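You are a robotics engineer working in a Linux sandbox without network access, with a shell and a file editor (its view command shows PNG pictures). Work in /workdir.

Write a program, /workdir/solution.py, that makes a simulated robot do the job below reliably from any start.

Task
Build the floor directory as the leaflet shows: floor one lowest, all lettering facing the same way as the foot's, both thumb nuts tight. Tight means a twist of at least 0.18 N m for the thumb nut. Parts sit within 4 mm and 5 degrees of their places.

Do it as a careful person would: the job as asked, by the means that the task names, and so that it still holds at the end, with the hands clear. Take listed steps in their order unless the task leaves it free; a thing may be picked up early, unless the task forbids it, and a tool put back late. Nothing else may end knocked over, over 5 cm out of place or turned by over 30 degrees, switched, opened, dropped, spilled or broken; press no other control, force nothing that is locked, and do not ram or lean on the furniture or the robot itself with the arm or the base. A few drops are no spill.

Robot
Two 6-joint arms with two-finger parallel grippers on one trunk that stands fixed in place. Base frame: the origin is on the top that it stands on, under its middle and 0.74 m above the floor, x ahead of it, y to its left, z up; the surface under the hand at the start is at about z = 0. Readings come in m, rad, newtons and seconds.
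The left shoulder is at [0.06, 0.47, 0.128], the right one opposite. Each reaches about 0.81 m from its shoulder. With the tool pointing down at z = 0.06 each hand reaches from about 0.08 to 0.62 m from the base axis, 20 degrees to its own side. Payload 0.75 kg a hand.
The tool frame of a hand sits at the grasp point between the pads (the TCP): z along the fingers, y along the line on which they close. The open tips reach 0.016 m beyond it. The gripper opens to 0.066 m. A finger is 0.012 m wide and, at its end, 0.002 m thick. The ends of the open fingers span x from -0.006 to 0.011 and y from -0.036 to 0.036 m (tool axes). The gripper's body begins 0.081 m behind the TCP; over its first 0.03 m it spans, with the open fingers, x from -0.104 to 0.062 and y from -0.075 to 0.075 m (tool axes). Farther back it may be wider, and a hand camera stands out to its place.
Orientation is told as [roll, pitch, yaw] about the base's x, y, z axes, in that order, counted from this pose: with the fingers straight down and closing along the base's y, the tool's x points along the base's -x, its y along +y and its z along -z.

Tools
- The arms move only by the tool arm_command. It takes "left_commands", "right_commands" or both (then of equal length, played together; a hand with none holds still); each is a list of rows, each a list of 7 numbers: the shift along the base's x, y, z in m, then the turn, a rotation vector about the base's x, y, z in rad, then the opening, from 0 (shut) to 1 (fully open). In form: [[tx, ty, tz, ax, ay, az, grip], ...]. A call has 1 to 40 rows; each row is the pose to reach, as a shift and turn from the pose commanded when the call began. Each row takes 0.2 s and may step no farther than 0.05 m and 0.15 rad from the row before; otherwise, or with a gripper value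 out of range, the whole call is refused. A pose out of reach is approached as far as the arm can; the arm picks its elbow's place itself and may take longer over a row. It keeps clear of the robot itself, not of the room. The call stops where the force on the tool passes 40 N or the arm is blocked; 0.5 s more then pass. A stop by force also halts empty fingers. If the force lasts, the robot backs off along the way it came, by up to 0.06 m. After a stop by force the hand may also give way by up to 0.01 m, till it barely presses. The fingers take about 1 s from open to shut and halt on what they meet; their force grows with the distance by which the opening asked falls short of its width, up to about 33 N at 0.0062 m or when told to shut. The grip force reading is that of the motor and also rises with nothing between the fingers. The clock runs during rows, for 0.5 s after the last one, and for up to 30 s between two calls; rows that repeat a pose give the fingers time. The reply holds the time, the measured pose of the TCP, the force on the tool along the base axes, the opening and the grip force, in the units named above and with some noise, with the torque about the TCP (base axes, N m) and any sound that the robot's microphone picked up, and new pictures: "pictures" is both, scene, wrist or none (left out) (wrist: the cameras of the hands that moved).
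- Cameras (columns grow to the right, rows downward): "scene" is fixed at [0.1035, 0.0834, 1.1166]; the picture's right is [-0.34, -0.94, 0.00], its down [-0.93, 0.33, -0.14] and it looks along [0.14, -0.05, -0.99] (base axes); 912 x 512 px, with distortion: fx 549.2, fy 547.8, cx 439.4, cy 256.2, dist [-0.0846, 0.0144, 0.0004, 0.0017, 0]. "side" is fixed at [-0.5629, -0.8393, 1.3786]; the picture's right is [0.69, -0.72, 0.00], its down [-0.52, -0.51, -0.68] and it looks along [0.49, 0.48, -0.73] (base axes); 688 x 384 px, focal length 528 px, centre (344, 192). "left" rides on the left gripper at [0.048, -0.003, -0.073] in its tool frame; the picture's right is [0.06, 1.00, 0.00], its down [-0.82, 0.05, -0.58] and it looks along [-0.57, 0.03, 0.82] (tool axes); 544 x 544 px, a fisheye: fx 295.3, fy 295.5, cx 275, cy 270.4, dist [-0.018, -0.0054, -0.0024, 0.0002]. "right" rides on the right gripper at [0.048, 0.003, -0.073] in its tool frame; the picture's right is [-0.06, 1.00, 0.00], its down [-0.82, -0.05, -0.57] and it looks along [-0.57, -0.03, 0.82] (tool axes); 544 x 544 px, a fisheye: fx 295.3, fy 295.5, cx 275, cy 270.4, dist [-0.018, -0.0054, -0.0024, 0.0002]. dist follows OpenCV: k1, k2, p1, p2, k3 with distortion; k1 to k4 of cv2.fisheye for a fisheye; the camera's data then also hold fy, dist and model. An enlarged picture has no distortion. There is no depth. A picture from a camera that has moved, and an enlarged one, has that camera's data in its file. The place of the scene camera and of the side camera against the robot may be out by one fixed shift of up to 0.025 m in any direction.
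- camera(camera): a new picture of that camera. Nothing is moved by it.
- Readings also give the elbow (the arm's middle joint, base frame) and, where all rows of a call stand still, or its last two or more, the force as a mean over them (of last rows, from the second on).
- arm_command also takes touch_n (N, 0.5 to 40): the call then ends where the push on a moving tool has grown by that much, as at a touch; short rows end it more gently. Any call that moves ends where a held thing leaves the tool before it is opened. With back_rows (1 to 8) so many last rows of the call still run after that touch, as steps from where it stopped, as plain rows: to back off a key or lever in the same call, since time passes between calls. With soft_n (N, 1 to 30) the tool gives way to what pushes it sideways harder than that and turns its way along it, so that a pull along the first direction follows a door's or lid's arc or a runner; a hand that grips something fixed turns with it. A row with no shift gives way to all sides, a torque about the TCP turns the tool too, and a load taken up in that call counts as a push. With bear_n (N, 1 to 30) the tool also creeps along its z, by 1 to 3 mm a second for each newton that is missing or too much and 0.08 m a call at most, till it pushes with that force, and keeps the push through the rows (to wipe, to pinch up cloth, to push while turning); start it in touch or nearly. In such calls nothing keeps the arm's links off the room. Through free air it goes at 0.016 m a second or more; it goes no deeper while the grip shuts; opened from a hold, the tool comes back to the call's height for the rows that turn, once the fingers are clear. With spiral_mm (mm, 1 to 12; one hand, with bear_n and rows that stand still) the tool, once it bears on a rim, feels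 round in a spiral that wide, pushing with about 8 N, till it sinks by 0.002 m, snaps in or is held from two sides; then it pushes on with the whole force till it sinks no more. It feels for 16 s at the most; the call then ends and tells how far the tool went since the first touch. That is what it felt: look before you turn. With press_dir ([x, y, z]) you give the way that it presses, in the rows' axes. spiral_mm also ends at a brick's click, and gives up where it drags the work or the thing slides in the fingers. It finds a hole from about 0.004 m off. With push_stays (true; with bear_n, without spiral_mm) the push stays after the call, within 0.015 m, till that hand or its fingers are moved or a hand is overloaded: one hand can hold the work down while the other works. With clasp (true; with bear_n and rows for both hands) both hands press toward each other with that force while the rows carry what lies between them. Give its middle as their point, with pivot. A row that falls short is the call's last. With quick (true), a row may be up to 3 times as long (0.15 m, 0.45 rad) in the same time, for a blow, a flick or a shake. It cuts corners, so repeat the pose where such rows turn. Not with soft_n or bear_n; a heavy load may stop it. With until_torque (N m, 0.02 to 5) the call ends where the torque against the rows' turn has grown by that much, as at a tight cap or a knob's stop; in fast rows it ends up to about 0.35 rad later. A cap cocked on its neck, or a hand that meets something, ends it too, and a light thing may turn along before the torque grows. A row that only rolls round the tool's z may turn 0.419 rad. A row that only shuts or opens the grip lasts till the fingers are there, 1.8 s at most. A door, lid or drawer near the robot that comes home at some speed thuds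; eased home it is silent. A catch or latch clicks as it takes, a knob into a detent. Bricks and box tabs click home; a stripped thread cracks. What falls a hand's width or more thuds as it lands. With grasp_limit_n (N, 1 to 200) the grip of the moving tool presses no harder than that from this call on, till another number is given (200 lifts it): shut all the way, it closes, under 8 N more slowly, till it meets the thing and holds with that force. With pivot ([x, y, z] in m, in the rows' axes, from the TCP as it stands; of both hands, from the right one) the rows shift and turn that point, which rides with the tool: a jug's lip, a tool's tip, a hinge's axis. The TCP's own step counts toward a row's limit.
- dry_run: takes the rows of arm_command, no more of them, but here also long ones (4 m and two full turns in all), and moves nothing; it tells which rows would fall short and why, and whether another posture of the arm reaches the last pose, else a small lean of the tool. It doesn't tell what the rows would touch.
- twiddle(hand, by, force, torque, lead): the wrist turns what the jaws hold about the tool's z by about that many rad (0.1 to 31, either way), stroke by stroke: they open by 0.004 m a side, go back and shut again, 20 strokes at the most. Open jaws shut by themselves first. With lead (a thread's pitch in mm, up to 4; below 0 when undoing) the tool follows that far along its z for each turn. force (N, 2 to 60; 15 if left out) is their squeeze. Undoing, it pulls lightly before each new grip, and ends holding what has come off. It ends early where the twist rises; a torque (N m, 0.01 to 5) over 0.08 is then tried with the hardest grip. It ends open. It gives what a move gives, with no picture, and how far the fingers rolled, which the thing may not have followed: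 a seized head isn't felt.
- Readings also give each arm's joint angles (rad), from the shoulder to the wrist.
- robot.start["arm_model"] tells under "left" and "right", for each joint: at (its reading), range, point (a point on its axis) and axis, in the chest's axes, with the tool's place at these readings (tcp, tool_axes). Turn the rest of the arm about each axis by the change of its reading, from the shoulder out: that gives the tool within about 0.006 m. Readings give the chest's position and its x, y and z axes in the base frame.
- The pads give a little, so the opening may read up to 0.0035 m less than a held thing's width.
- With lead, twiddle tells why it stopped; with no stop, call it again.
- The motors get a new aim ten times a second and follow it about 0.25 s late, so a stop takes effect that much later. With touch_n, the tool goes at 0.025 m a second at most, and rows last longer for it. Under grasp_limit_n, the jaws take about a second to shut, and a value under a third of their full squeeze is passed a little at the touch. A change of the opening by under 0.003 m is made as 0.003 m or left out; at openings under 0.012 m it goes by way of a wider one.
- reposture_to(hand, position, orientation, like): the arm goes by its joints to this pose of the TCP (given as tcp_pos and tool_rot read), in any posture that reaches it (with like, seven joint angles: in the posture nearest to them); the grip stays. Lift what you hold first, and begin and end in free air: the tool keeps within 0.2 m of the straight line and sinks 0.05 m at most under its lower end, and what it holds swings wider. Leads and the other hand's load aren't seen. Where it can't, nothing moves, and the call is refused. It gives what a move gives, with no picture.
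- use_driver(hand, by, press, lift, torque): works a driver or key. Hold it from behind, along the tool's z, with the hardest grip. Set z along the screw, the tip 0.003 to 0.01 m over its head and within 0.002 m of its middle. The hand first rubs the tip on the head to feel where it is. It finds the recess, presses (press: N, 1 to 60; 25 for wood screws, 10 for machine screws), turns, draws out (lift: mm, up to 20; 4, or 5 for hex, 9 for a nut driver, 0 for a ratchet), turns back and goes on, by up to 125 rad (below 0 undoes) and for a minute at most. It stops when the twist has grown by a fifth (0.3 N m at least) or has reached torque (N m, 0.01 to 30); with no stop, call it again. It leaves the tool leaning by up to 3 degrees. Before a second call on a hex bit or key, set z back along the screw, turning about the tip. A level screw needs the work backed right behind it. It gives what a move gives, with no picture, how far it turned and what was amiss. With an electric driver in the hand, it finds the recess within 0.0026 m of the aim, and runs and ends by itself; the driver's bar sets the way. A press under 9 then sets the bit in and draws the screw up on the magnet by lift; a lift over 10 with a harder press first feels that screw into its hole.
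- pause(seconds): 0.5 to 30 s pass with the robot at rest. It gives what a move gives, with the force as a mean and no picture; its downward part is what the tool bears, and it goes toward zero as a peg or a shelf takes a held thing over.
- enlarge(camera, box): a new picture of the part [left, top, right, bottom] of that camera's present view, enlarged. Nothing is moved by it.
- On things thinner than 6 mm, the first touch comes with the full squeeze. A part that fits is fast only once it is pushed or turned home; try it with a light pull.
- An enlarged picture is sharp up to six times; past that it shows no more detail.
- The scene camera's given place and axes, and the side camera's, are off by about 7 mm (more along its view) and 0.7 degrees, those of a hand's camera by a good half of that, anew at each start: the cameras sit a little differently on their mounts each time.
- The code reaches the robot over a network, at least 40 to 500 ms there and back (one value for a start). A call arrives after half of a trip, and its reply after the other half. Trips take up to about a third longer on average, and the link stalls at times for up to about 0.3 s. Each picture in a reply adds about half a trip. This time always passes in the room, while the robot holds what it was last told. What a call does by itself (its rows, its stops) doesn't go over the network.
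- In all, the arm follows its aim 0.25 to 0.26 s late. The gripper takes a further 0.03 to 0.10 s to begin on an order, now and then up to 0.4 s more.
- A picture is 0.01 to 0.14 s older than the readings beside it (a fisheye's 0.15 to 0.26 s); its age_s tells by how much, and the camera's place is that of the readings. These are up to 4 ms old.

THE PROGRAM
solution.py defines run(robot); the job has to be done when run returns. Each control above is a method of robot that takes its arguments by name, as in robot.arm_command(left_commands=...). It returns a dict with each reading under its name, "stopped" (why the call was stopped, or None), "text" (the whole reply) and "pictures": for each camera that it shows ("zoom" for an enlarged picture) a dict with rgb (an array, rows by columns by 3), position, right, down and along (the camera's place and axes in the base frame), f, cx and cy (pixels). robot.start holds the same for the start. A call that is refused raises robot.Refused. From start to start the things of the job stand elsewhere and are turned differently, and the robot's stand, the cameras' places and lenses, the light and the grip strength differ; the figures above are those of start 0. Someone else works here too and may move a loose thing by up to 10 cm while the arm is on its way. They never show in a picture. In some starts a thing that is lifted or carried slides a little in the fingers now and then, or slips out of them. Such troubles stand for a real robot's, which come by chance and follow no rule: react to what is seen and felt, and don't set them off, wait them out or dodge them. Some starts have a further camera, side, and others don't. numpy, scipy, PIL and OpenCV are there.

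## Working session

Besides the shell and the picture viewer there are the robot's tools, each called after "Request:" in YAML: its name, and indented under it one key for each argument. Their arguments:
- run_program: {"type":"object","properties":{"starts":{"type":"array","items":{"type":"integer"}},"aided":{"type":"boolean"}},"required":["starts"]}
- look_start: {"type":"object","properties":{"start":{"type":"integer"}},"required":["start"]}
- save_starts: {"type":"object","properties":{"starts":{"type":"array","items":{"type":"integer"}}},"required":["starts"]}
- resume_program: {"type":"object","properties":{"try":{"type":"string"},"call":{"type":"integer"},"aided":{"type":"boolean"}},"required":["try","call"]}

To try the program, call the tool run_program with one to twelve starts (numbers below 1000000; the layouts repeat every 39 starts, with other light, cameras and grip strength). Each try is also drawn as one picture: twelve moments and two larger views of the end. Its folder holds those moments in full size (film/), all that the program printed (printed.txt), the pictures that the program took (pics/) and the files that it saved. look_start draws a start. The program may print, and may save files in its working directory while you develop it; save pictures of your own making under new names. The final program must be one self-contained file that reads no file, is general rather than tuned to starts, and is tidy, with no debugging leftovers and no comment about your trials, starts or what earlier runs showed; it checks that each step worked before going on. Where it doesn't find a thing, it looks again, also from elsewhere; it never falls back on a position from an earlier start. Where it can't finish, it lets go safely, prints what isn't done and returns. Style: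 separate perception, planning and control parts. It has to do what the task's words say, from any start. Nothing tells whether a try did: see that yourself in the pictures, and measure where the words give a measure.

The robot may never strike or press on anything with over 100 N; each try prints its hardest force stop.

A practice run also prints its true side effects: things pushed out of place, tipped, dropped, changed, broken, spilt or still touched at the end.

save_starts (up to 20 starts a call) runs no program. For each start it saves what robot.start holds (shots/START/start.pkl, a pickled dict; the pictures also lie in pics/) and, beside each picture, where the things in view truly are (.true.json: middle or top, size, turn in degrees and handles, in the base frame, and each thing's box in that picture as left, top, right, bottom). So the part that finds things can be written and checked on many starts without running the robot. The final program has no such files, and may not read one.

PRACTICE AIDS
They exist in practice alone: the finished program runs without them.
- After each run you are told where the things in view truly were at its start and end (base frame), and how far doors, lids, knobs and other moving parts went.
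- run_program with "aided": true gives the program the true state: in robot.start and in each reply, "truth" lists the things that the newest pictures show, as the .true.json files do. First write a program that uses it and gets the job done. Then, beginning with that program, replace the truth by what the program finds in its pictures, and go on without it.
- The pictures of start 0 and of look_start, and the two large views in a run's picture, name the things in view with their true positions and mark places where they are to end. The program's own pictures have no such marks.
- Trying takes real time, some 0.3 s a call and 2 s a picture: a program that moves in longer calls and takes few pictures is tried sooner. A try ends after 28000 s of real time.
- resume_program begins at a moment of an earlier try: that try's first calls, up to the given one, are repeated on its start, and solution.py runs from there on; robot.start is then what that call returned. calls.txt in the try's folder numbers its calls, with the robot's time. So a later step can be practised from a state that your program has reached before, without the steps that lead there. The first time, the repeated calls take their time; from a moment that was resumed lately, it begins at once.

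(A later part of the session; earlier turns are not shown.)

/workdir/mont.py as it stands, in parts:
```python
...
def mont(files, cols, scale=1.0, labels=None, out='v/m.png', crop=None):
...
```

```bash
cd /workdir && cat src/h_room.py src/i_grasp.py
```

```text
# ======================================================================================================
# Planning: room for the arms
# ======================================================================================================

class Trouble(Exception):
    """A step did not work out."""


class Lost(Trouble):
    """A thing is not where it was believed to be."""

    def __init__(self, thing):
        super().__init__(f"the {thing.name} is not where it should be")
        self.thing = thing


POSTURE_LOW = np.array([-2.6, -1.6, 0.42, -2.9, 0.22, -2.95])
POSTURE_HIGH = np.array([2.6, 1.1, 2.95, 2.9, 2.1, 2.95])
FIXTURES = [(shift(0, 0, 0.6), np.array([0.045, 0.045, 0.6])), (shift(0.8, 0, 0.5), np.array([0.05, 1, 0.5])),
            (shift(-0.3, 0, 0.5), np.array([0.05, 1, 0.5])), (shift(0, 0.9, 0.5), np.array([1, 0.05, 0.5])),
            (shift(0, -0.9, 0.5), np.array([1, 0.05, 0.5]))]
PLINTHS = [(shift(0.03, 0.47 * side, 0.04), np.array([0.1, 0.075, 0.04])) for side in (-1, 1)]


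def other_hand(hand):
    return HANDS[hand == "left"]


def posture(hand, tool):
    """Joint angles for a pose of the tool, away from the limits and singularities; else None."""
    q = joints_for(hand, tool)
    return q if q is not None and (q > POSTURE_LOW).all() and (q < POSTURE_HIGH).all() else None


def strain(q):
    """How near a posture is to full stretch, a straight wrist or a joint's limit."""
    limits = np.minimum(q - POSTURE_LOW, POSTURE_HIGH - q).min()
    return (0.45 / (q[2] - 0.197)) ** 4 + (0.35 / q[4]) ** 2 + 0.05 / (limits + 0.05) + 0.1 * q[3] ** 2


def bulk_balls(shape):
    """Balls that enclose a long thing, in its own frame."""
    balls = []
    for pose, half in shape.blocks:
        axis = int(half.argmax())
        radius = norm(np.delete(half, axis))
        for along in np.linspace(-1, 1, 1 + int(1.6 * half[axis] / radius)) * max(half[axis] - radius / 2, 0):
            balls.append(np.r_[apply(pose, along * np.eye(3)[axis]), radius])
    return np.array(balls)


def ball_gap(these, those):
    return (np.linalg.norm(these[:, None, :3] - those[:, :3], axis=-1) - these[:, 3:] - those[:, 3]).min()


class Room:
    """What one arm has to keep clear of. The fingers may come near the things in touching, and the table,
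    unless touching is None; the things in without are left out; so is the other arm if alone."""

    def __init__(self, world, hand, gap=None, touching=None, without=(), alone=False):
        self.hand, other, load = hand, other_hand(hand), world.load(hand)
        self.balls = hand_balls(world.limbs[hand].gap if gap is None else gap)
        self.touching = touching is not None
        if load and load not in without and not self.touching:
            self.balls = np.vstack([self.balls, moved_balls(load.local, bulk_balls(load.shape))])
        things = [t for t in world.things if t is not load and t not in without and not (alone and t is world.load(other))]
        blocks = [(t.pose @ pose, half, t in (touching or ())) for t in things for pose, half in t.shape.blocks]
        blocks += [(pose, half, False) for pose, half in FIXTURES + PLINTHS]
        backs = np.array([inverse(pose) for pose, _, _ in blocks])
        self.turns, self.shifts = backs[:, :3, :3].reshape(-1, 3).T, backs[:, :3, 3].ravel()
        self.halves = np.array([half for _, half, _ in blocks]).ravel()
        self.excused = np.zeros((len(self.balls) + 9, len(blocks)))
        self.excused[:FINGERS] = [near for _, _, near in blocks]
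        self.excused[-3:, -len(PLINTHS):] = 1
        self.others = None if alone else world.arm_balls(other)

    def apart(self, balls):
        outside = np.maximum(np.abs(balls[:, :3] @ self.turns + self.shifts) - self.halves, 0)
        return np.sqrt((outside ** 2).reshape(len(balls), -1, 3).sum(-1)) - balls[:, 3:]

    def spare(self, shape, pose):
        """The room round a thing that is held at this pose."""
        balls = moved_balls(pose, bulk_balls(shape))
        return min(self.apart(balls).min(), (balls[:, 2] - balls[:, 3]).min())

    def clearance(self, q):
        tool, points, _ = arm_chain(self.hand, q)
        links, hand = link_balls(points), moved_balls(tool, self.balls)
        balls = np.vstack([hand, links[:9]])
        apart = self.apart(balls) + self.excused
        low = balls[FINGERS * self.touching:]
        least = min(apart.min(), (low[:, 2] - low[:, 3]).min(), ball_gap(hand, links[7:]))
        return least if self.others is None else min(least, ball_gap(balls, self.others))

    def cost(self, tools, least):
        """The hardship of holding the tool at all these poses; infinite if one is out of reach or too tight."""
        postures = list(itertools.takewhile(lambda q: q is not None, (posture(self.hand, tool) for tool in tools)))
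        if len(postures) < len(tools) or np.abs(np.diff(postures, axis=0)).max(initial=0) > 1.5:
            return np.inf
        tightest = np.inf
        for q in postures:
            tightest = min(tightest, self.clearance(q))
            if tightest < least:
                return np.inf
        return max(strain(q) for q in postures) + (0.012 / (tightest + 0.002)) ** 2


class Route:
    """A way through joint space that keeps a margin, which shrinks near ends that lie in tight places."""

    MARGIN, LEVERS = 0.03, np.array([0.55, 0.55, 0.45, 0.3, 0.3, 0.15])

    def __init__(self, room, start, goal):
        self.room, self.start, self.goal = room, start, goal
        self.ends = [(q, room.clearance(q) - 0.004) for q in (start, goal)]

    def length(self, a, b):
        return np.linalg.norm((b - a) * self.LEVERS, axis=-1)

    def slack(self, q):
        return self.room.clearance(q) - min(self.MARGIN, *(near + 0.12 * self.length(q, end) for end, near in self.ends))

    def advance(self, a, b):
        """How far, as a share, the straight way from a to b is free."""
        length, done, safe = self.length(a, b) + 1e-9, 0.0, 0.0
        while True:
            slack = self.slack(a + (b - a) * min(done, 1))
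            if slack < 0:
                return safe
            if done >= 1:
                return 1.0
            safe, done = done, done + max(0.7 * slack, 0.008) / length

    def find(self):
        if self.advance(self.start, self.goal) == 1:
            return [self.start, self.goal]
        random = np.random.default_rng(0)
        trees = [([self.start], [None]), ([self.goal], [None])]
        for attempt in range(1200):
            width = np.array([0.4, 0.4, 0.4, 0.25, 0.25, 0.3]) * (0.6 + attempt / 400)
            target = self.start + (self.goal - self.start) * random.uniform() + width * random.normal(size=6)
            target = np.clip(target - (0, 0.2, 0, 0, 0, 0), POSTURE_LOW, POSTURE_HIGH)
            for nodes, parents in trees[::(-1) ** attempt]:
                nearest = int(self.length(np.array(nodes), target).argmin())
                share = self.advance(nodes[nearest], target)
                if share == 0:
                    break
                target = nodes[nearest] + share * (target - nodes[nearest])
                nodes.append(target)
                parents.append(nearest)
            if self.length(trees[0][0][-1], trees[1][0][-1]) < 1e-9:
                return self.shortened(self.branch(*trees[0])[::-1] + self.branch(*trees[1])[1:], random)
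        return None

    @staticmethod
    def branch(nodes, parents):
        numbers = [len(nodes) - 1]
        while parents[numbers[-1]] is not None:
            numbers.append(parents[numbers[-1]])
        return [nodes[number] for number in numbers]

    def shortened(self, path, random):
        for _ in range(40):
            if len(path) < 3:
                break
            i, j = sorted(random.choice(len(path) - 1, 2, replace=False))
            a, b = (path[k] + (path[k + 1] - path[k]) * random.uniform() for k in (i, j))
            if self.advance(a, b) == 1:
                path = path[:i + 1] + [a, b] + path[j + 1:]
        return path


def viewing_pose(hand, point, bearing, elevation, distance):
    """The tool's pose from which its camera sees a point above the fingertips."""
    rotation = rot_z(bearing) @ rot_y(elevation + 18 * DEG - np.pi / 2) @ DOWN
    ray = np.array([np.cos(elevation) * np.cos(bearing), np.cos(elevation) * np.sin(bearing), -np.sin(elevation)])
    return frame(rotation, point - distance * ray - rotation @ camera_mount(hand)[:3, 3])


def parking_pose(hand):
    return frame(DOWN, (0.34, 0.56 if hand == "left" else -0.56, 0.32))


# ======================================================================================================
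# Planning: grasps and changes of grasp
# ======================================================================================================

PAD = np.array([0.0035, 0.0, 0.012])
Grasp = collections.namedtuple("Grasp", "pose width cost")


def pinches(points, closing, approach, tilts, width, pad=PAD, cost=0.0):
    """Grasps at points of a thing that close along one of its axes, and come along another or tilted from it."""
    grasps = []
    for point, side, tilt in itertools.product(points, (1, -1), tilts):
        y, z = side * closing, turn(tilt * DEG * side * closing) @ approach
        rotation = np.c_[np.cross(y, z), y, z]
        grasps.append(Grasp(frame(rotation, point - rotation @ pad), width, cost + (tilt / 45) ** 2))
    return grasps


def along_x(places, y, z):
    return [np.array([x, y, z]) for x in places]


def board_grasps(half, height):
    places, tilts = np.array([-1, -0.6, -0.2, -0.1, 0, 0.1, 0.2, 0.6, 1]) * (half - 0.018), (-42, -30, -20, -12, 0, 12, 20, 30, 42)
    grasps = pinches(along_x(places, 0, height - 0.012), EY, -EZ, tilts, THICKNESS)
    for side in (-1, 1):
        grasps += pinches(along_x(places[::4], -side * 0.0023, height / 2), EZ, side * EY, (-20, 0, 20), height, cost=2)
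    return grasps + pinches(along_x(places[::4], 0, 0.012), EY, EZ, (-30, 0, 30), THICKNESS, cost=2)


def post_grasps():
    grasps, tilts = [], (-80, -60, -45, -30, -15, 0, 15, 30, 45, 60, 80)
    for closing, across, cost in ((EY, EX, 0), (EX, EY, 0.5)):
        grasps += pinches([(POST_LENGTH - 0.015) * EZ], closing, -EZ, tilts, 2 * POST_HALF, cost=cost)
        for side in (-1, 1):
            grasps += pinches([0.06 * EZ, 0.11 * EZ], closing, side * across, (-25, 0, 25), 2 * POST_HALF, cost=2)
    return grasps


def rail_grasps():
    places = np.array([-0.09, -0.06, -0.03, 0, 0.03, 0.06, 0.09])
    grasps = pinches(along_x(places, 0, 0.007), EY, -EZ, (-35, -20, 0, 20, 35), 0.026)
    grasps += pinches(along_x(places[::3], 0, 0.003), EY, EZ, (-25, 0, 25), 0.026, cost=2)
    for side in (-1, 1):
        grasps += pinches(along_x(places[1::2], 0, 0.01), EZ, side * EY, (-25, 0, 25), RAIL_HEIGHT, cost=2)
    return grasps


def nut_grasps():
    grasps, pad = [], np.array([0, 0, 0.012])
    for bearing in np.arange(0, np.pi, np.pi / 6):
        closing = rot_z(bearing) @ EY
        grasps += pinches([0.011 * EZ], closing, -EZ, (-15, -10, -5, 0, 5, 10, 15), 2 * NUT_RADIUS, pad)
        grasps += pinches([0.011 * EZ], closing, -EZ, (-45, -30, 30, 45), 2 * NUT_RADIUS)
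        grasps += pinches([0.011 * EZ], closing, EZ, (0,), 2 * NUT_RADIUS, pad, cost=2)
    return grasps


GRASPS = {SLAT: board_grasps(SLAT_HALF, SLAT_HEIGHT), PLATE: board_grasps(PLATE_HALF, PLATE_HEIGHT),
          POST: post_grasps(), RAIL: rail_grasps(), NUT: nut_grasps()}


def open_gap(width):
    """The opening with which the fingers go round a thing of this width."""
    return min(width + (0.012 if width < 0.01 else 0.018), OPENING)


def backed(tool, distance):
    return tool @ shift(z=-distance)


def crowding(grasps, others):
    """For each pair of grasps on one thing, the hardship of two hands holding it so; infinite where they clash."""
    these, those = (np.array([moved_balls(g.pose, hand_balls(open_gap(g.width))) for g in group]) for group in (grasps, others))
    gaps = np.array([(np.linalg.norm(those[:, :, None, :3] - balls[:, :3], axis=-1) - those[..., 3:] - balls[:, 3]).min((1, 2))
                     for balls in these])
    return np.where(gaps > 0.003, 2 + (0.06 / np.maximum(gaps, 0.003)) ** 1.5, np.inf)


@functools.lru_cache(maxsize=None)
def crowding_table(shape):
    return crowding(GRASPS[shape], GRASPS[shape])


def droop(shape, grasp):
    """The hardship of carrying a thing by a point far from its middle."""
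    middle = shape.blocks[0][0][:3, 3]
    return (norm((apply(grasp.pose, PAD) - middle)[:2]) / 0.1) ** 2


class Transfer:
    """Plans how a thing gets into a hand that holds it fit for its mating: by picking it up, by handing it over,
    and by setting it down for a fresh grasp. The worth of a grasp is the hardship that is left from it on."""

    RELAY, HOVER, LIFT = 12.0, 0.06, 0.045

    def __init__(self, world, thing, mating):
        self.world, self.thing, self.mating, self.grasps = world, thing, mating, GRASPS[thing.shape]
        own = np.array([grasp.cost + droop(thing.shape, grasp) for grasp in self.grasps])
        self.final = {hand: own + [cost for cost, _ in mating.options(hand, self.grasps)] for hand in HANDS}
        self.worth = dict(self.final)
        if thing.shape is NUT:
            upright = np.array([grasp.pose[2, 2] < -0.6 for grasp in self.grasps])
            relayed = np.where(upright, own + self.RELAY + min(costs.min() for costs in self.final.values()), np.inf)
            self.worth = {hand: np.minimum(self.worth[hand], relayed) for hand in HANDS}
        for _ in range(2):
            self.worth = {hand: np.minimum(self.worth[hand], own + (crowding_table(thing.shape) + self.worth[other_hand(hand)]).min(1))
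                          for hand in HANDS}

    def picking_cost(self, room, pose, grasp):
        tool = pose @ grasp.pose
        if tool[2, 2] > -0.15 or apply(tool, TIP)[2] < 0.0005:
            return np.inf
        return room.cost([tool, backed(tool, self.HOVER), raised(tool, self.LIFT)], 0.003)

    def picking_room(self, hand, width):
        support = self.thing.parent
        near = [t for t in self.world.things if t is self.thing or support in self.world.things and t.rides_on(support)]
        return Room(self.world, hand, open_gap(width), touching=near, alone=True)

    def pick(self, shunned=()):
        """The hand and the grasp with which to pick the thing up from where it rests."""
        best, best_cost, rooms = None, np.inf, functools.lru_cache(None)(self.picking_room)
        for worth, hand, number in sorted((w, hand, n) for hand in HANDS for n, w in enumerate(self.worth[hand])):
            if worth >= best_cost:
                break
            grasp = self.grasps[number]
            cost = worth + self.picking_cost(rooms(hand, grasp.width), self.thing.pose, grasp)
            cost += 3 * sum(hand == h and grasp is g for h, g in shunned)
            if cost < best_cost:
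                best, best_cost = (hand, grasp), cost
        if best is None:
            raise Trouble(f"no way to pick up the {self.thing.name}")
        return best

    def change_cost(self, hand, held):
        """The hardship that is left if the thing first goes to another grasp."""
        costs = [(crowding([held], self.grasps)[0] + self.worth[other_hand(hand)]).min()]
        if self.thing.shape is NUT:
            costs.append(self.RELAY + min(final.min() for final in self.final.values()))
        return min(costs)

    def handover(self, giver, held):
        """The other hand's grasp and the pose in the air at which it takes the thing over; None if there is none."""
        taker, costs = other_hand(giver), crowding([held], self.grasps)[0] + self.worth[other_hand(giver)]
        rooms = {hand: Room(self.world, hand, OPENING, without=[self.thing], alone=True) for hand in HANDS}
        best, best_cost = None, np.inf
        for number in np.argsort(costs)[:12]:
            grasps = {giver: held, taker: self.grasps[number]}
            for pose, hardship in self.meeting_poses(grasps["left"].pose, grasps["right"].pose):
                if costs[number] + hardship < best_cost:
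                    tools = {hand: pose @ grasps[hand].pose for hand in HANDS}
                    cost = costs[number] + hardship
                    for hand in HANDS:
                        if cost < best_cost:
                            cost += rooms[hand].cost([tools[hand], backed(tools[hand], self.HOVER)], 0.02)
                    if cost < best_cost and self.arms_apart(tools) and rooms[giver].spare(self.thing.shape, pose) > 0.03:
                        best, best_cost = (self.grasps[number], pose), cost
        return best

    def arms_apart(self, tools):
        left, right = (self.world.arm_balls(hand, posture(hand, tools[hand]), 0.0) for hand in HANDS)
        hand = FINGERS + len(HAND_BALLS)
        return min(ball_gap(left[hand:], right), ball_gap(left, right[hand:])) > 0.03

    @staticmethod
    def meeting_poses(left, right):
        """Poses of the thing that bring two grasps between the arms, each with a hardship."""
        wrists = [apply(tool, (0, 0, -HAND_LENGTH)) for tool in (left, right)]
        middle = (left[:3, 3] + right[:3, 3]) / 2
        across, under = unit(wrists[0] - wrists[1]), middle - (wrists[0] + wrists[1]) / 2
        under = under - across * (under @ across)
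        under = unit(under) if norm(under) > 0.01 else unit(np.cross(across, left[:3, 1]))
        level = np.array([np.cross(under, across), across, -under])
        for x, y, z, pitch in itertools.product((0.2, 0.28, 0.36), (-0.08, 0, 0.08), (0.14, 0.22, 0.31), (0, -25, -50)):
            rotation = rot_y(pitch * DEG) @ level
            yield frame(rotation, np.array([x, y, z]) - rotation @ middle), 2 * z + (pitch / 50) ** 2

    def relay(self, hand, held):
        """A free spot on the table at which to set the thing down, so that a better grasp can be had."""
        givers, takers = self.picking_room(hand, held.width), {h: self.picking_room(h, held.width) for h in HANDS}
        goals = sorted((cost, h, n) for h in HANDS for n, cost in enumerate(self.final[h]) if cost < np.inf)[:12]
        others = [thing for thing in self.world.things if not thing.parent]
        best, best_cost = None, np.inf
        for spot in itertools.product(np.arange(0.12, 0.45, 0.04), np.arange(-0.28, 0.3, 0.04)):
            if min(footprint_gap(thing, spot) for thing in others) > 0.045:
                poses = [flat_pose(*spot, yaw) for yaw in np.arange(0, 2 * np.pi, np.pi / 4)]
                give, pose = min(((self.picking_cost(givers, pose, held), pose) for pose in poses), key=lambda item: item[0])
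                for cost, taker, number in goals:
                    for turned in poses[::2] if give + cost < best_cost else ():
                        total = give + cost + self.picking_cost(takers[taker], turned, self.grasps[number])
                        if total < best_cost:
                            best, best_cost = pose, total
        return best


# ======================================================================================================
# Planning: viewpoints
# ======================================================================================================

def viewpoint(world, eyes, hand, points, distance, wish, keep_off=()):
    """Joint angles from which a hand's camera shows the points; wish(ray) is the hardship of looking along a ray.
    The other arm needs room for the postures in keep_off. None if there is no such place."""
    room, centre, options = Room(world, hand, OPENING), points.mean(0), []
    room.others = np.vstack([room.others] + [world.arm_balls(other_hand(hand), q) for q in keep_off])
    for bearing, elevation, stretch in itertools.product(np.arange(-180, 180, 15), (5, 20, 35, 50, 65, 80), (0.8, 1, 1.3, 1.7)):
        tool = viewing_pose(hand, centre, bearing * DEG, elevation * DEG, stretch * distance)
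        q = posture(hand, tool)
        if q is not None:
            ray = unit(centre - apply(tool, camera_mount(hand)[:3, 3]))
            way = np.abs(q - world.limbs[hand].joints).max()
            options.append((0.3 * strain(q) + 4 * np.log(stretch) ** 2 + wish(ray) + 0.3 * way, q))
    best, best_cost = None, np.inf
    for cost, q in sorted(options, key=lambda option: option[0]):
        if cost >= best_cost:
            break
        if room.clearance(q) > 0.03:
            with world.supposing(hand, q):
                share = eyes.shown(hand, points).mean()
            if share > 0 and cost + 8 * (1 - share) < best_cost:
                best, best_cost = q, cost + 8 * (1 - share)
    return best


def looking(direction, weight=3.0, either_way=False):
    """A wish for the line of sight."""
    def wish(ray):
        along = ray @ unit(direction)
        return weight * (1 - (abs(along) if either_way else along))

    return wish


def dipping(degrees, weight=6.0):
    return lambda ray: weight * (np.arcsin(-ray[2]) - degrees * DEG) ** 2
```

```bash
cd /workdir && cat src/e_search.py src/g_survey.py; cat mont.py; cat dev/fv.py
```

```text
# ======================================================================================================
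# Perception: searching the table
# ======================================================================================================

def dark(colours):
    return colours.mean(-1) < -0.5


def wooden(colours):
    return colours[..., 0] - colours[..., 2] > 0.25


def plain(colours):
    return (np.abs(colours[..., 0] - colours[..., 2]) < 0.11) & (np.abs(colours.mean(-1) + 0.1) < 0.4)


class TopView:
    """A picture redrawn as seen from straight above, in which shapes that rest on the table are sought.
    Colours are logarithms, counted from the table's."""

    CELL, CORNER, SIZE = 0.0025, np.array([-0.08, -0.66]), (340, 528)

    def __init__(self, view, camera, hidden):
        self.view, self.back, self.levels = view, inverse(camera), {}
        self.grid = self.CORNER + self.CELL * np.stack(np.indices(self.SIZE), -1)
        seen = self.seen(0.0)[2::4, 2::4]
        shown = view.shows(seen) & (np.abs(self.grid[2::4, 2::4, 0] - 0.33) < 0.4)
        shown[shown] = ~hidden(seen[shown])
        self.shown = np.kron(shown, np.ones((4, 4), bool))
        self.table = table_colour(view, camera, hidden)
        self.bare = self.tinted(plain, 0.0)

    def tinted(self, tint, height):
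        """1 where the colour is of this tint, -1 where it is not, 0 where nothing is seen."""
        return np.where(tint(self.view.colours(self.seen(height)) - self.table), 1, -1).astype(np.float32) * self.shown

    def seen(self, height):
        return apply(self.back, np.dstack([self.grid, np.full(self.SIZE, height)]))

    def edges(self, height):
        """Edge strength (0 to 1) times cosine and sine of twice, and of four times, the edge's direction."""
        level = round(height / 0.004)
        if level not in self.levels:
            image = self.view.colours(self.seen(level * 0.004))
            across_y, across_x = cv2.Sobel(image, -1, 1, 0) / 8, cv2.Sobel(image, -1, 0, 1) / 8
            parts = [(across_y ** 2 - across_x ** 2).sum(-1), -2 * (across_x * across_y).sum(-1)]
            twice = (cv2.GaussianBlur(parts[0], (0, 0), 0.9) + 1j * cv2.GaussianBlur(parts[1], (0, 0), 0.9)) * self.shown
            size = np.abs(twice) + 1e-12
            strength = np.sqrt(size) / (np.sqrt(size) + 0.03)
            maps = [strength * (twice / size) ** n / n for n in (1, 2)]
            self.levels[level] = np.array([part for m in maps for part in (m.real, m.imag)], np.float32)
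        return self.levels[level]

    def candidates(self, shape, rest, tint, allowed, count):
        """The likeliest poses, within the mask allowed, of a shape that rests on the table as rest says.
        Its edges show, it has the tint, and the table round it is bare."""
        eye = apply(inverse(rest), (0, 0, 5.0))
        points, directions, _ = shape.edges_from(eye)
        keep = ~shape.hides(eye, points)
        points, directions = apply(rest, points[keep]), directions[keep] @ rest[:3, :3].T
        level = np.flatnonzero((np.abs(directions[:, 2]) < 0.1) & (points[:, 2] < 0.06))
        half = np.abs(points[level, :2]).max(0)
        chosen = level[np.linspace(0, len(level) - 1, 48).astype(int)]
        points, headings = points[chosen], np.arctan2(directions[chosen, 1], directions[chosen, 0])
        rim = np.array([(u, v) for u in np.linspace(-1, 1, 5) for v in np.linspace(-1, 1, 5) if max(abs(u), abs(v)) == 1])
        regions = [(self.bare, rim * (half + 0.012))]
        if tint:
            regions.append((self.tinted(tint, points[:, 2].mean()), rim * half * np.resize((0.7, 0.5), (16, 1))))
        best, best_yaw = np.zeros(self.SIZE, np.float32), np.zeros(self.SIZE)
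        for yaw in np.arange(0, (np.pi if norm(half) > 0.03 else 0.01), 0.007 / norm(half)):
            total, spin = np.zeros(self.SIZE, np.float32), rot_z(yaw)[:2, :2].T
            for point, angle in zip(points, headings + yaw):
                weights = np.float32([np.cos(2 * angle), np.sin(2 * angle), np.cos(4 * angle), np.sin(4 * angle)])
                total += self.fetched(np.tensordot(weights, self.edges(point[2]), 1), point[:2] @ spin)
            for image, spots in regions:
                share = sum(self.fetched(image, spot) for spot in spots @ spin)
                total += np.where(share > 2, share, -100)
            better = total > best
            best[better], best_yaw[better] = total[better], yaw
        best[~allowed] = 0
        poses, floor = [], 0.6 * best.max()
        while len(poses) < count and best.max() > floor:
            cell = np.unravel_index(best.argmax(), self.SIZE)
            poses.append(flat_pose(*self.grid[cell], best_yaw[cell]) @ rest)
            best[np.linalg.norm(self.grid - self.grid[cell], axis=-1) < 0.012] = 0
        return poses

    def fetched(self, image, offset):
        return np.roll(image, -np.round(offset / self.CELL).astype(int), (0, 1))


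def table_colour(view, camera, hidden):
    spots = np.array([(x, y, 0) for x in np.arange(0.05, 0.6, 0.02) for y in np.arange(-0.5, 0.5, 0.02)])
    seen = apply(inverse(camera), spots)
    seen = seen[view.shows(seen) & ~hidden(seen)]
    if not len(seen):
        return np.median(view.logs, (0, 1))
    colours = view.colours(seen)
    bluer = colours[:, 2] - colours[:, 0]
    return np.median(colours[bluer >= np.percentile(bluer, 45)], 0)


class CardSearch:
    """Gathers evidence for the leaflet's pose: along its outline, paper is lighter and warmer than the rest."""

    def __init__(self):
        ranges = np.arange(0.4, 0.8, 0.01), np.arange(-0.3, 0.3, 0.01), np.arange(-120, -59, 3) * DEG
        self.places = np.array(np.meshgrid(*ranges), np.float32).reshape(3, -1).T
        self.votes = np.zeros(len(self.places))

    def add(self, view, camera):
        points, directions, _ = LEAFLET.edges_from(np.zeros(3))
        inward = np.cross(np.cross(EX, unit(CARD_RIDGE + CARD_DEPTH * EY)), directions[20::64])
        paper = cv2.morphologyEx(view.logs @ np.float32([1.3, 0.4, -0.7]), cv2.MORPH_CLOSE, np.ones((25, 25)))
        paper[view.logs.mean(-1) < np.percentile(view.logs.mean(-1), 80) - 0.8] = np.nan
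        x, y, yaw = self.places.T
        for point, way in zip(points[20::64], inward):
            tones = []
            for u, v, z in (point + 0.008 * way, point - 0.008 * way):
                spots = np.c_[x + u * np.cos(yaw) - v * np.sin(yaw), y + u * np.sin(yaw) + v * np.cos(yaw), z + 0 * x]
                seen = apply(inverse(camera), spots).reshape(-1, 21, 3)
                tones.append(np.where(view.shows(seen), view.sample(paper, view.project(seen)), np.nan).ravel())
            self.votes += np.nan_to_num(np.clip((tones[0] - tones[1]) / 0.12, -1, 1) - 0.3)

    def best(self):
        good = self.votes >= self.votes.max() - 1.5
        return flat_pose(*self.places[good].mean(0)) if self.votes.max() > 5 else None


# ======================================================================================================
# Perception: finding and telling apart the things of the job
# ======================================================================================================

ON_TABLE = spread((40, 40, 0.4), (0.1, 0.1, 10))
SOUGHT = {"foot": (FOOT, dark), "rack": (FULL_RACK, wooden), "holder": (FULL_HOLDER, wooden), "rail": (RAIL, None),
          "first nut": (NUT, dark), "second nut": (NUT, dark)}
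BOARD_COLOURS = {"red": (0.06, -0.86, -1.03), "orange": (0.31, -0.28, -0.95), "yellow": (0.27, 0.0, -1.0),
                 "green": (-0.63, -0.25, -0.8), "blue": (-0.66, -0.48, -0.13), "purple": (-0.33, -0.74, -0.27),
                 "grey": (-0.2, -0.27, -0.32), "plate": (0.38, 0.27, 0.17)}


class Survey:
    """Finds the things on the table, and finds them again when they are not where they were."""

    def __init__(self, world, eyes):
        self.world, self.eyes, self.card, self.anchored, self.votes = world, eyes, CardSearch(), set(), {}

    def missing(self):
        return [name for name in SOUGHT if not self.world.thing(name)]

    def study(self, view):
        """Check the known things in a picture and search it for the missing ones.
        A camera's pictures count once it has seen the foot, which can't be taken for anything else."""
        for name in SOUGHT:
            if self.world.thing(name):
                found = self.confirm(view, self.world.thing(name))
            else:
                found = self.discover(view, name)
            if name == "foot":
                if not found and view.camera not in self.anchored:
                    return
                self.anchored.add(view.camera)
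                self.place_leaflet(view)

    def confirm(self, view, thing):
        found = self.eyes.sight(view, thing, loaded=True, least=0.6)
        self.votes[thing.name] += {True: 1, None: 0, False: -1}[found]
        twin = any(t is not thing and t.shape is thing.shape and norm(t.pose[:2, 3] - thing.pose[:2, 3]) < 0.02
                   for t in self.world.things)
        if twin or self.votes[thing.name] <= 0:
            self.world.things = [other for other in self.world.things if not other.rides_on(thing)]
        return found

    def discover(self, view, name):
        shape, tint = SOUGHT[name]
        poses = self.seek(view, shape, tint)
        if not poses:
            return False
        pose = poses[0] if np.sin(yaw_of(poses[0])) < 0 else poses[0] @ flat_pose(0, 0, np.pi)
        if name == "rack":
            options = [pose @ shift(y=0.03 * step) for step in (-1, 0, 1)]
            (mismatch, order), pose = min(((self.board_order(view, option), option) for option in options), key=lambda o: o[0])
            if mismatch > 0.35:
                return False
        thing = self.world.add(name, RACK if name == "rack" else shape, None, pose, ON_TABLE)
        if name == "rack":
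            for board, y in zip(order, RACK_SLOTS):
                self.world.add(board, PLATE if board == "plate" else SLAT, thing, shift(0, y, RACK_FLOOR),
                               spread((1.5, 0.7, 0.2), (2, 0.1, 0.4)))
        self.votes[name] = 1
        return self.eyes.sight(view, thing, loaded=True, doubt=self.nearby(view, thing))

    def place_leaflet(self, view):
        if view.camera in HANDS:
            self.card.add(view, self.world.cameras[view.camera].pose)
        if self.card.best() is not None:
            leaflet = self.world.thing("leaflet") or self.world.add("leaflet", LEAFLET, None, np.eye(4), np.zeros(6))
            leaflet.local = self.card.best()

    def nearby(self, view, thing=None):
        """How far a shape may truly lie from the spot at which it matched a view from above."""
        return spread(4, 1.5) if view.camera in self.anchored else spread((7, 7, 15), 3)

    def seek(self, view, shape, tint, rests=(np.eye(4),), skip=(), around=None, reach=0.14):
        """The poses in which a shape is seen resting on the table, the best first."""
        camera, hidden = self.world.cameras[view.camera].pose, self.world.screen(view.camera, skip)
        top = TopView(view, camera, hidden)
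        allowed = top.shown & (np.abs(top.grid - (0.35, 0)) < (0.35, 0.62)).all(-1)
        for centre, radius in [((0, 0), 0.06)] + [(SHOULDER[hand][:2], 0.1) for hand in HANDS]:
            allowed &= np.linalg.norm(top.grid - centre, axis=-1) > radius
        for thing in self.world.things:
            if not thing.parent and thing not in skip:
                allowed &= footprint_gap(thing, top.grid) > 0.008
        if around is not None:
            allowed &= np.linalg.norm(top.grid - around[:2], axis=-1) < reach
        doubt, found = np.diag(self.nearby(view) ** 2), []
        for pose in (pose for rest in rests for pose in top.candidates(shape, rest, tint, allowed, 4)):
            fit = Fit(view, shape, inverse(camera) @ pose, doubt, hidden, starts=12, spacing=3)
            whole = len(Fit.outline(view, shape, fit.pose, None, 3)[0])
            if fit.count > max(13, 0.6 * whole) and fit.match > 0.7 and view.shows(fit.pose[:3, 3], 25):
                found.append((fit.score * fit.match, pose))
        return [pose for _, pose in sorted(found, key=lambda item: -item[0])]

    def find_grooves(self, view):
        """Tell the two posts apart from their holder, each turned as its groove is seen."""
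        holder = self.world.thing("holder")
        holder.shape = HOLDER
        posts = [self.world.add(name, POST, holder, shift(x, 0, HOLDER_FLOOR), spread((0.7, 0.7, 0.3), (0.3, 0.3, 2)))
                 for name, x in (("first post", -HOLDER_X), ("second post", HOLDER_X))]
        for post in posts:
            turns = [flat_pose(0, 0, quarter * np.pi / 2) for quarter in range(4)]
            fits = [self.eyes.fit(view, post, guess=quarter) for quarter in turns]
            post.local = post.local @ turns[int(np.argmax([fit.score - 0.5 * fit.count for fit in fits]))]
            self.eyes.sight(view, post)

    def board_order(self, view, rack):
        """Which board stands in which slot of a rack at this pose, and the worst mismatch of a colour."""
        camera, hidden = self.world.cameras[view.camera].pose, self.world.screen(view.camera, ())
        table, names, costs = table_colour(view, camera, hidden), list(BOARD_COLOURS), np.full((8, 8), 9.0)
        for (slot, y), (number, name) in itertools.product(enumerate(RACK_SLOTS), enumerate(names)):
            height = RACK_FLOOR + (PLATE_HEIGHT if name == "plate" else SLAT_HEIGHT)
            for across in (-0.003, 0, 0.003):
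                seen = apply(inverse(camera) @ rack, [(x, y + across, height) for x in np.linspace(-0.07, 0.07, 15)])
                seen = seen[view.shows(seen) & ~hidden(seen)]
                if len(seen) > 4:
                    off = np.median(view.colours(seen), 0) - table - BOARD_COLOURS[name]
                    costs[slot, number] = min(costs[slot, number], norm(off - 0.5 * off.mean()))
        slots, numbers = linear_sum_assignment(costs ** 2)
        return costs[slots, numbers].max(), [names[number] for number in numbers]


def footprint_gap(thing, spots):
    """How far spots on the table lie outside the rectangle that a thing covers."""
    corners = np.vstack([apply(thing.pose @ pose, half * BOX_CORNERS) for pose, half in thing.shape.blocks])[:, :2]
    axes = rot_z(yaw_of(thing.pose))[:2, :2]
    low, high, spots = (corners @ axes).min(0), (corners @ axes).max(0), np.asarray(spots)[..., :2] @ axes
    return np.linalg.norm(np.maximum(np.maximum(low - spots, spots - high), 0), axis=-1)


import sys, numpy as np, cv2
def mont(files, cols, scale=1.0, labels=None, out='v/m.png', crop=None):
    ims=[]
    for i,f in enumerate(files):
        im=cv2.imread(f) if isinstance(f,str) else f
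        if crop: im=im[crop[1]:crop[3],crop[0]:crop[2]]
        im=cv2.resize(im,None,fx=scale,fy=scale,interpolation=cv2.INTER_AREA if scale<1 else cv2.INTER_CUBIC)
        cv2.putText(im,str(labels[i]) if labels else (f.split('/')[-1] if isinstance(f,str) else str(i)),(4,16),0,0.5,(0,255,255),1)
        ims.append(im)
    H=max(i.shape[0] for i in ims);W=max(i.shape[1] for i in ims)
    rows=(len(ims)+cols-1)//cols
    M=np.zeros((rows*H,cols*W,3),np.uint8)
    for k,im in enumerate(ims):
        r,c=divmod(k,cols); M[r*H:r*H+im.shape[0],c*W:c*W+im.shape[1]]=im
    cv2.imwrite(out,M)
import sys,glob,pickle,os,time
sys.path[:0]=['/workdir','/workdir/dev']
from mont import mont
def load(run,k=0): return pickle.load(open(sorted(glob.glob(f'/workdir/runs/{run:03d}_*'))[k]+'/data.pkl','rb'))
for f in sorted(glob.glob('/workdir/src/*.py')): exec(compile(open(f).read(),f,'exec'))
np.set_printoptions(precision=4,suppress=True,linewidth=170)
L=pickle.load(open('/workdir/layouts.pkl','rb'))
def canvas(view,scale=1,gamma=0.8):
    im=(255*(view.rgb[...,::-1]/255)**gamma).astype(np.uint8); return cv2.resize(im,None,fx=scale,fy=scale,interpolation=cv2.INTER_CUBIC)
def dots(im,px,scale,color,r=12):
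    for u in (px+.5)*scale-.5: cv2.circle(im,(int(u[0]*16),int(u[1]*16)),r,color,-1,cv2.LINE_AA,4)
def overlay(world,view,scale=1):
    im=canvas(view,scale); back=inverse(world.cameras[view.camera].pose)
    for t in world.things:
        dots(im,Fit.outline(view,t.shape,back@t.pose,world.screen(view.camera,[t]),5)[1],scale,(0,255,0))
    return im
```

```bash
cd /workdir && sed -n '/STEP first post/,$p' runs/012_start2/log.txt | cut -c1-200 | grep -v "  fit" ; ls runs/012_start2 runs/012_start2/pics | head -150 | tr '\n' ' '
```

```text
  31   65.2 STEP first post
  31   65.2 CLOSE_ON right first post pad[  0.   0. 196.] z[0.0, 0.0, -1.0] x[1.0, -0.0, 0.0]
  32   69.2  travel right [ 252.9 -296.4  273.5] err [ 0.8 -1.1  0.4]
  38   76.2  held pad[ -0.3   0.  194.8] z[0.0, 0.0, -1.0] x[1.0, 0.0, 0.0] gap 19.9
  40   78.2 BROUGHT ('right', (1, array([-1,  1,  0])))
  40   78.2 CHECKPOINT brought real 99
  41   81.5  travel right [ 292.1 -222.6  255.8] err [0.  1.7 0.7]
  42   85.5  travel left [271.3 -59.9 160.4] err [0.6 1.3 1.1]
  44   85.5  measured [110.7   1.5  60.1] [ 18.4 -19.7 177.6] sd [0.8 0.3 0.5 3.  4.9 6.7] pad[ -0.2  -0.  195.3] z[0.0, 0.01, -1.0] x[1.0, 0.0, 0.0]
  45   87.7  hover True [-0.7  0.8 -1.1] F [6.5 7.8 3.6]
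  47   87.7  measured [105.4   2.8  44.4] [ 20.1 -19.9 177.7] sd [0.6 0.3 0.4 2.3 4.  4.7] pad[ -0.2  -0.  195.3] z[0.0, 0.01, -1.0] x[1.0, 0.0, 0.0]
  48   90.0  slide [0.  0.1 0.5] [-0.   0.2  0.1] F [6.2 5.2 5.9]
  49   91.8  slide [-0.5  4.9  1.2] [ 0.6  0.2 -0.1] F [9.5 8.4 3.2]
  50   97.2  slide [0.6 4.4 0.8] [ 0.7  0.2 -0.1] F [-6.9 -7.2 -3.1]
  51   99.3  slide [-0.1  1.3  0.1] [ 0.   0.2 -0.3] F [ 2.4  1.1 10.8]
  54  101.9 CHECKPOINT after first post real 132
  54  101.9 STEP second post
  54  101.9 CLOSE_ON right second post pad[  0.   0. 196.] z[-0.5, 0.0, -0.87] x[0.9, 0.0, -0.5]
  55  108.0  travel right [ 187.1 -378.3  267.7] err [-0.   0.1 -1.6]
  61  114.8  held pad[ -0.2   0.  195.3] z[-0.5, 0.0, -0.87] x[0.9, 0.0, -0.5] gap 19.5
  63  116.9 BROUGHT ('right', (-1, array([ 1, -1,  0])))
  63  116.9 CHECKPOINT brought real 149
  64  122.2  travel left [337.6 560.7 318.8] err [ 2.4 -0.7  1.2]
  65  126.7  travel right [289.6  -6.3 248.1] err [-0.4  0.9  8.2]
  66  130.8  travel left [335.3 123.2 130.3] err [-0.3  0.6 -3.2]
  68  130.8  measured [-110.1    2.1   54.6] [12.7 13.6 -0.4] sd [1.3 0.3 0.5 2.8 8.3 7. ] pad[  0.   -0.1 194.3] z[-0.48, -0.01, -0.88] x[0.9, 0.0, -0.5]
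  72  137.3  hover True [-0.8  0.1 -0.6] F [6.8 9.9 2. ]
  74  137.3  measured [-109.2    2.6   44.4] [12.9 12.6  0. ] sd [0.9 0.2 0.4 2.3 6.1 5. ] pad[  0.   -0.  194.6] z[-0.49, -0.01, -0.87] x[0.9, 0.0, -0.5]
  75  139.5  slide [-1.1 -2.2  1.6] [-0.1 -0.   0.2] F [ 6.9 11.3  3. ]
  76  141.4  slide [ 0.5  3.5 -1.1] [ 0.3 -0.4  0.2] F [ 9.2 12.8  1.3]
  77  146.6  slide [-2.8  6.6  2.8] [ 0.6  0.8 -0.3] F [ -7.9 -12.7  -4.3]
  78  148.7  slide [-0.4 -0.6  1.9] [-0.3  0.3 -0.2] F [-6.8 -9.1  2.1]
  81  152.2 CHECKPOINT after second post real 205
  81  152.2 STEP red
  81  152.2 CLOSE_ON left red pad[-86.   0.  14.] z[0.67, 0.0, -0.74] x[0.7, -0.0, 0.7]
  83  161.2  travel left [275.9 387.2  71.3] err [-1.1  0.9 -0.5]
  89  168.2  held pad[-85.7   0.   13.7] z[0.67, 0.0, -0.74] x[0.7, 0.0, 0.7] gap 5.1
  92  173.6  travel left [199.5 133.4 144.3] err [ 0.3 -1.3  1.7]
  92  173.6 CLOSE_ON right red pad[ 8.6  0.  14. ] z[-0.21, 0.0, -0.98] x[1.0, 0.0, -0.2]
  93  175.9  travel right [200.3   7.1 185.6] err [-0.4 -1.4  1.2]
 100  183.8  held pad[ 8.5  0.  13.8] z[-0.21, 0.0, -0.98] x[1.0, 0.0, -0.2] gap 5.1
 102  186.3 BROUGHT ('right', -1)
 102  186.3 CHECKPOINT brought real 255
 103  189.1  travel right [323.3 -74.3 283.2] err [-2.2  1.6 -0.5]
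 104  194.6  travel left [240.8  30.8 272.7] err [ 0.1 -0.   0.8]
 106  194.6  measured [ -0.2   3.5 257.7] [33.1 -0.2  0.4] sd [ 1.1  0.6  0.5 15.7  4.3  3.4] pad[10.1 -0.1 15.1] z[-0.21, -0.0, -0.98] x[1.0, -0.0, -0.2]
 108  198.3  hover True [-0.6 -0.5  0.2 -0.6  0.3 -0.3] F [ 5.2 10.6  2.1]
 110  198.3  measured [ -1.1   1.3 246.9] [33.3  0.2  0.1] sd [ 0.7  0.5  0.5 12.1  3.5  2.9] pad[10.5 -0.1 15.1] z[-0.21, -0.01, -0.98] x[1.0, -0.0, -0.2]
 113  203.4  hover True [ 0.3 -0.7  0.8  0.3 -0.3  0.9] F [-1.2 -1.5 -1.4]
 114  205.6  slide [0.2 1.5 0.4] [-0.2  0.2 -0.5] F [-1.6  1.4  3.9]
 116  207.3  slide [-0.5  0.4  0.4] [ 0.   0.2 -0.2] F [ 7.  12.7  5.5]
 119  216.9  slide [ 0.7  1.3 -0.8] [-0.1 -0.2 -0. ] F [1.6 1.9 5.3]
 122  216.9  measured [  0.4  -1.5 198.9] [-4.8  0.2  0. ] sd [ 0.8  0.9  0.4 28.9  3.3  3.5] pad[10.8  0.8 15.2] z[-0.2, 0.07, -0.98] x[1.0, 0.0, -0.2]
 123  221.7  slide [-4.  -2.2  1.5] [-0.4  0.3  0.2] F [0.  2.4 8.7]
 127  226.8 CHECKPOINT after red real 329
 127  226.8 STEP orange
 127  226.8 CLOSE_ON right orange pad[86.  0. 14.] z[-0.5, 0.0, -0.87] x[0.9, 0.0, -0.5]
 128  232.1  travel left [338.7 560.4 321.1] err [ 1.3 -0.4 -1.1]
 129  235.3  travel right [195.3 129.1  81.2] err [ 0.4 -0.2  2.7]
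 135  242.1  held pad[85.9  0.  13. ] z[-0.5, 0.0, -0.87] x[0.9, 0.0, -0.5] gap 5.1
 138  247.1  travel right [200.2 -12.4 220.3] err [-0.7 -0.1 -5.1]
 138  247.1 CLOSE_ON left orange pad[-86.   0.  14.] z[0.67, 0.0, -0.74] x[0.7, -0.0, 0.7]
 139  251.2  travel left [201.6 209.4 278.9] err [-0.7 -0.6  0.1]
 145  257.8  held pad[-85.5   0.   12.1] z[0.67, 0.0, -0.74] x[0.7, 0.0, 0.7] gap 5.1
 148  262.4  travel left [199.9 123.8 219.6] err [0.1 0.4 3.6]
 148  262.4 CLOSE_ON right orange pad[-8.6  0.  14. ] z[-0.34, 0.0, -0.94] x[0.9, 0.0, -0.3]
 149  264.0  travel right [200.7   4.6 266.2] err [-0.6  1.4 -1.1]
 155  270.7  held pad[-9.2  0.  11. ] z[-0.34, 0.0, -0.94] x[0.9, 0.0, -0.3] gap 5.1
 157  273.2 BROUGHT ('right', -1)
 157  273.2 CHECKPOINT brought real 394
 158  275.6  travel right [324.3 -57.4 281.9] err [-0.1  0.6 -1.8]
 159  281.1  travel left [241.6  30.2 272.7] err [-0.   1.   0.4]
 161  281.1  measured [  2.8   3.4 260.6] [32.9 -1.9 -0.8] sd [ 1.1  0.6  0.5 14.7  4.2  3.4] pad[-9.5 -0.1 14.2] z[-0.37, -0.01, -0.93] x[0.9, -0.0, -0.4]
 162  283.3  hover True [ 0.2 -0.7  1.   0.2 -0.8  0.8] F [ 4.1 11.1  3.8]
 164  283.3  measured [  0.8   1.4 247.8] [32.8  0.1 -0.2] sd [ 0.7  0.5  0.5 11.8  3.3  2.9] pad[-9.9 -0.1 14.2] z[-0.37, -0.01, -0.93] x[0.9, -0.0, -0.4]
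 167  288.3  hover True [-0.3  0.9  0.9 -0.3  0.2  0.1] F [ -4.3 -10.5  -6.2]
 168  290.6  slide [-0.2 -0.1 -1.3] [ 0.1 -0.1  0.2] F [-2.2 -3.4  1. ]
 170  292.2  slide [ 0.2  0.6 -0.3] [ 0.1 -0.  -0. ] F [ 7.1 11.1  2. ]
 173  301.9  slide [-0.9  0.5 -1.6] [0.3 0.  0.2] F [1.6 1.9 5. ]
 176  301.9  measured [ -2.2   0.6 198. ] [ 1.  -0.1  0.1] sd [ 0.8  0.7  0.4 22.8  3.2  3.3] pad[-9.  -0.2 13.5] z[-0.38, -0.02, -0.93] x[0.9, -0.0, -0.4]
 177  306.3  slide [-2.   0.3  0.4] [ 0.3 -0.   0.3] F [1.8 2.9 9.7]
 181  311.4 CHECKPOINT after orange real 456
 181  311.4 END real 456
runs/012_start2: calls.txt ck_0031_65.2.pkl ck_0040_78.2.pkl ck_0054_101.9.pkl ck_0063_116.9.pkl ck_0081_152.2.pkl ck_0102_186.3.pkl ck_0127_226.8.pkl ck_0157_273.2.pkl ck_0181_311.4.pkl film film.png log.txt o_0018.jpg o_0020.jpg o_0022.jpg o_0024.jpg o_0025.jpg o_0027.jpg o_0029.jpg o_0031.jpg o_0033.jpg o_0035.jpg o_0040.jpg o_0043.jpg o_0044.jpg o_0046.jpg o_0047.jpg o_0054.jpg o_0056.jpg o_0058.jpg o_0063.jpg o_0067.jpg o_0068.jpg o_0073.jpg o_0074.jpg o_0081.jpg o_0084.jpg o_0086.jpg o_0091.jpg o_0094.jpg o_0096.jpg o_0105.jpg o_0106.jpg o_0109.jpg o_0110.jpg o_0121.jpg o_0122.jpg o_0127.jpg o_0130.jpg o_0132.jpg o_0137.jpg o_0140.jpg o_0142.jpg o_0150.jpg o_0152.jpg o_0160.jpg o_0161.jpg o_0163.jpg o_0164.jpg o_0175.jpg o_0176.jpg o_0181.jpg pics printed.txt solution.py  runs/012_start2/pics: 000_left.json 000_left.png 000_right.json 000_right.png 000_scene.json 000_scene.png 000_side.json 000_side.png 006_left.json 006_left.png 009_left.json 009_left.png 015_right.json 015_right.png 019_right.json 019_right.png 021_left.json 021_left.png 024_left.json 024_left.png 027_right.json 027_right.png 030_right.json 030_right.png 031_scene.json 031_scene.png 033_zoom.json 033_zoom.png 036_zoom.json 036_zoom.png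 038_zoom.json 038_zoom.png 041_right.json 041_right.png 043_right.json 043_right.png 049_right.json 049_right.png 053_right.json 053_right.png 054_zoom.json 054_zoom.png 057_right.json 057_right.png 058_zoom.json 058_zoom.png 066_left.json 066_left.png 069_right.json 069_right.png 071_right.json 071_right.png 077_right.json 077_right.png 083_right.json 083_right.png 084_zoom.json 084_zoom.png 089_right.json 089_right.png 090_zoom.json 090_zoom.png 099_left.json 099_left.png 103_left.json 103_left.png 105_left.json 105_left.png 111_left.json 111_left.png 114_right.json 114_right.png 117_right.json 117_right.png 127_right.json 127_right.png 128_zoom.json 128_zoom.png 131_right.json 131_right.png 132_zoom.json 
```

View /workdir/runs/012_start2/film.png

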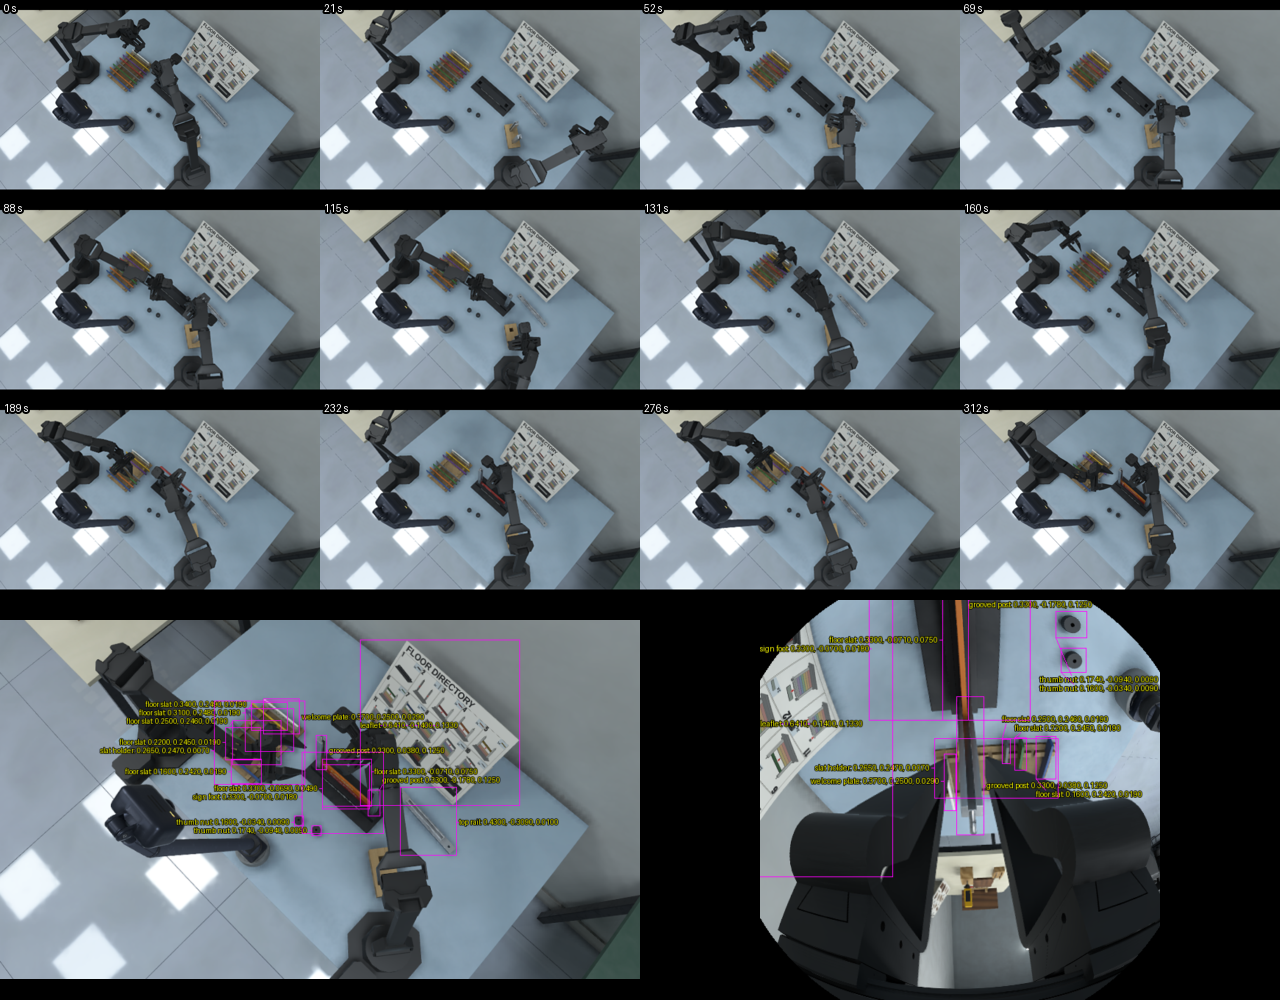

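```bash
cd /workdir && python3 -c "
from mont import mont
d='runs/012_start0/'
mont([d+'o_0043.jpg',d+'o_0044.jpg',d+'o_0046.jpg',d+'o_0047.jpg'],2,1.0,None,'v/a.png')"; cat runs/012_start0/calls.txt | tail -12 | cut -c1-250; ls runs/012_start0/film
```

```text
40 88.0 s camera
41 93.2 s arm_command
42 96.8 s arm_command
43 97.2 s camera
44 98.0 s enlarge
45 100.1 s arm_command
46 100.5 s camera
47 101.4 s enlarge
48 103.7 s arm_command
49 105.8 s arm_command
50 111.3 s arm_command
51 113.2 s arm_command
00_0s.png
01_12s.png
02_18s.png
03_29s.png
04_53s.png
05_58s.png
06_69s.png
07_76s.png
08_88s.png
09_100s.png
10_106s.png
11_113s.png
```

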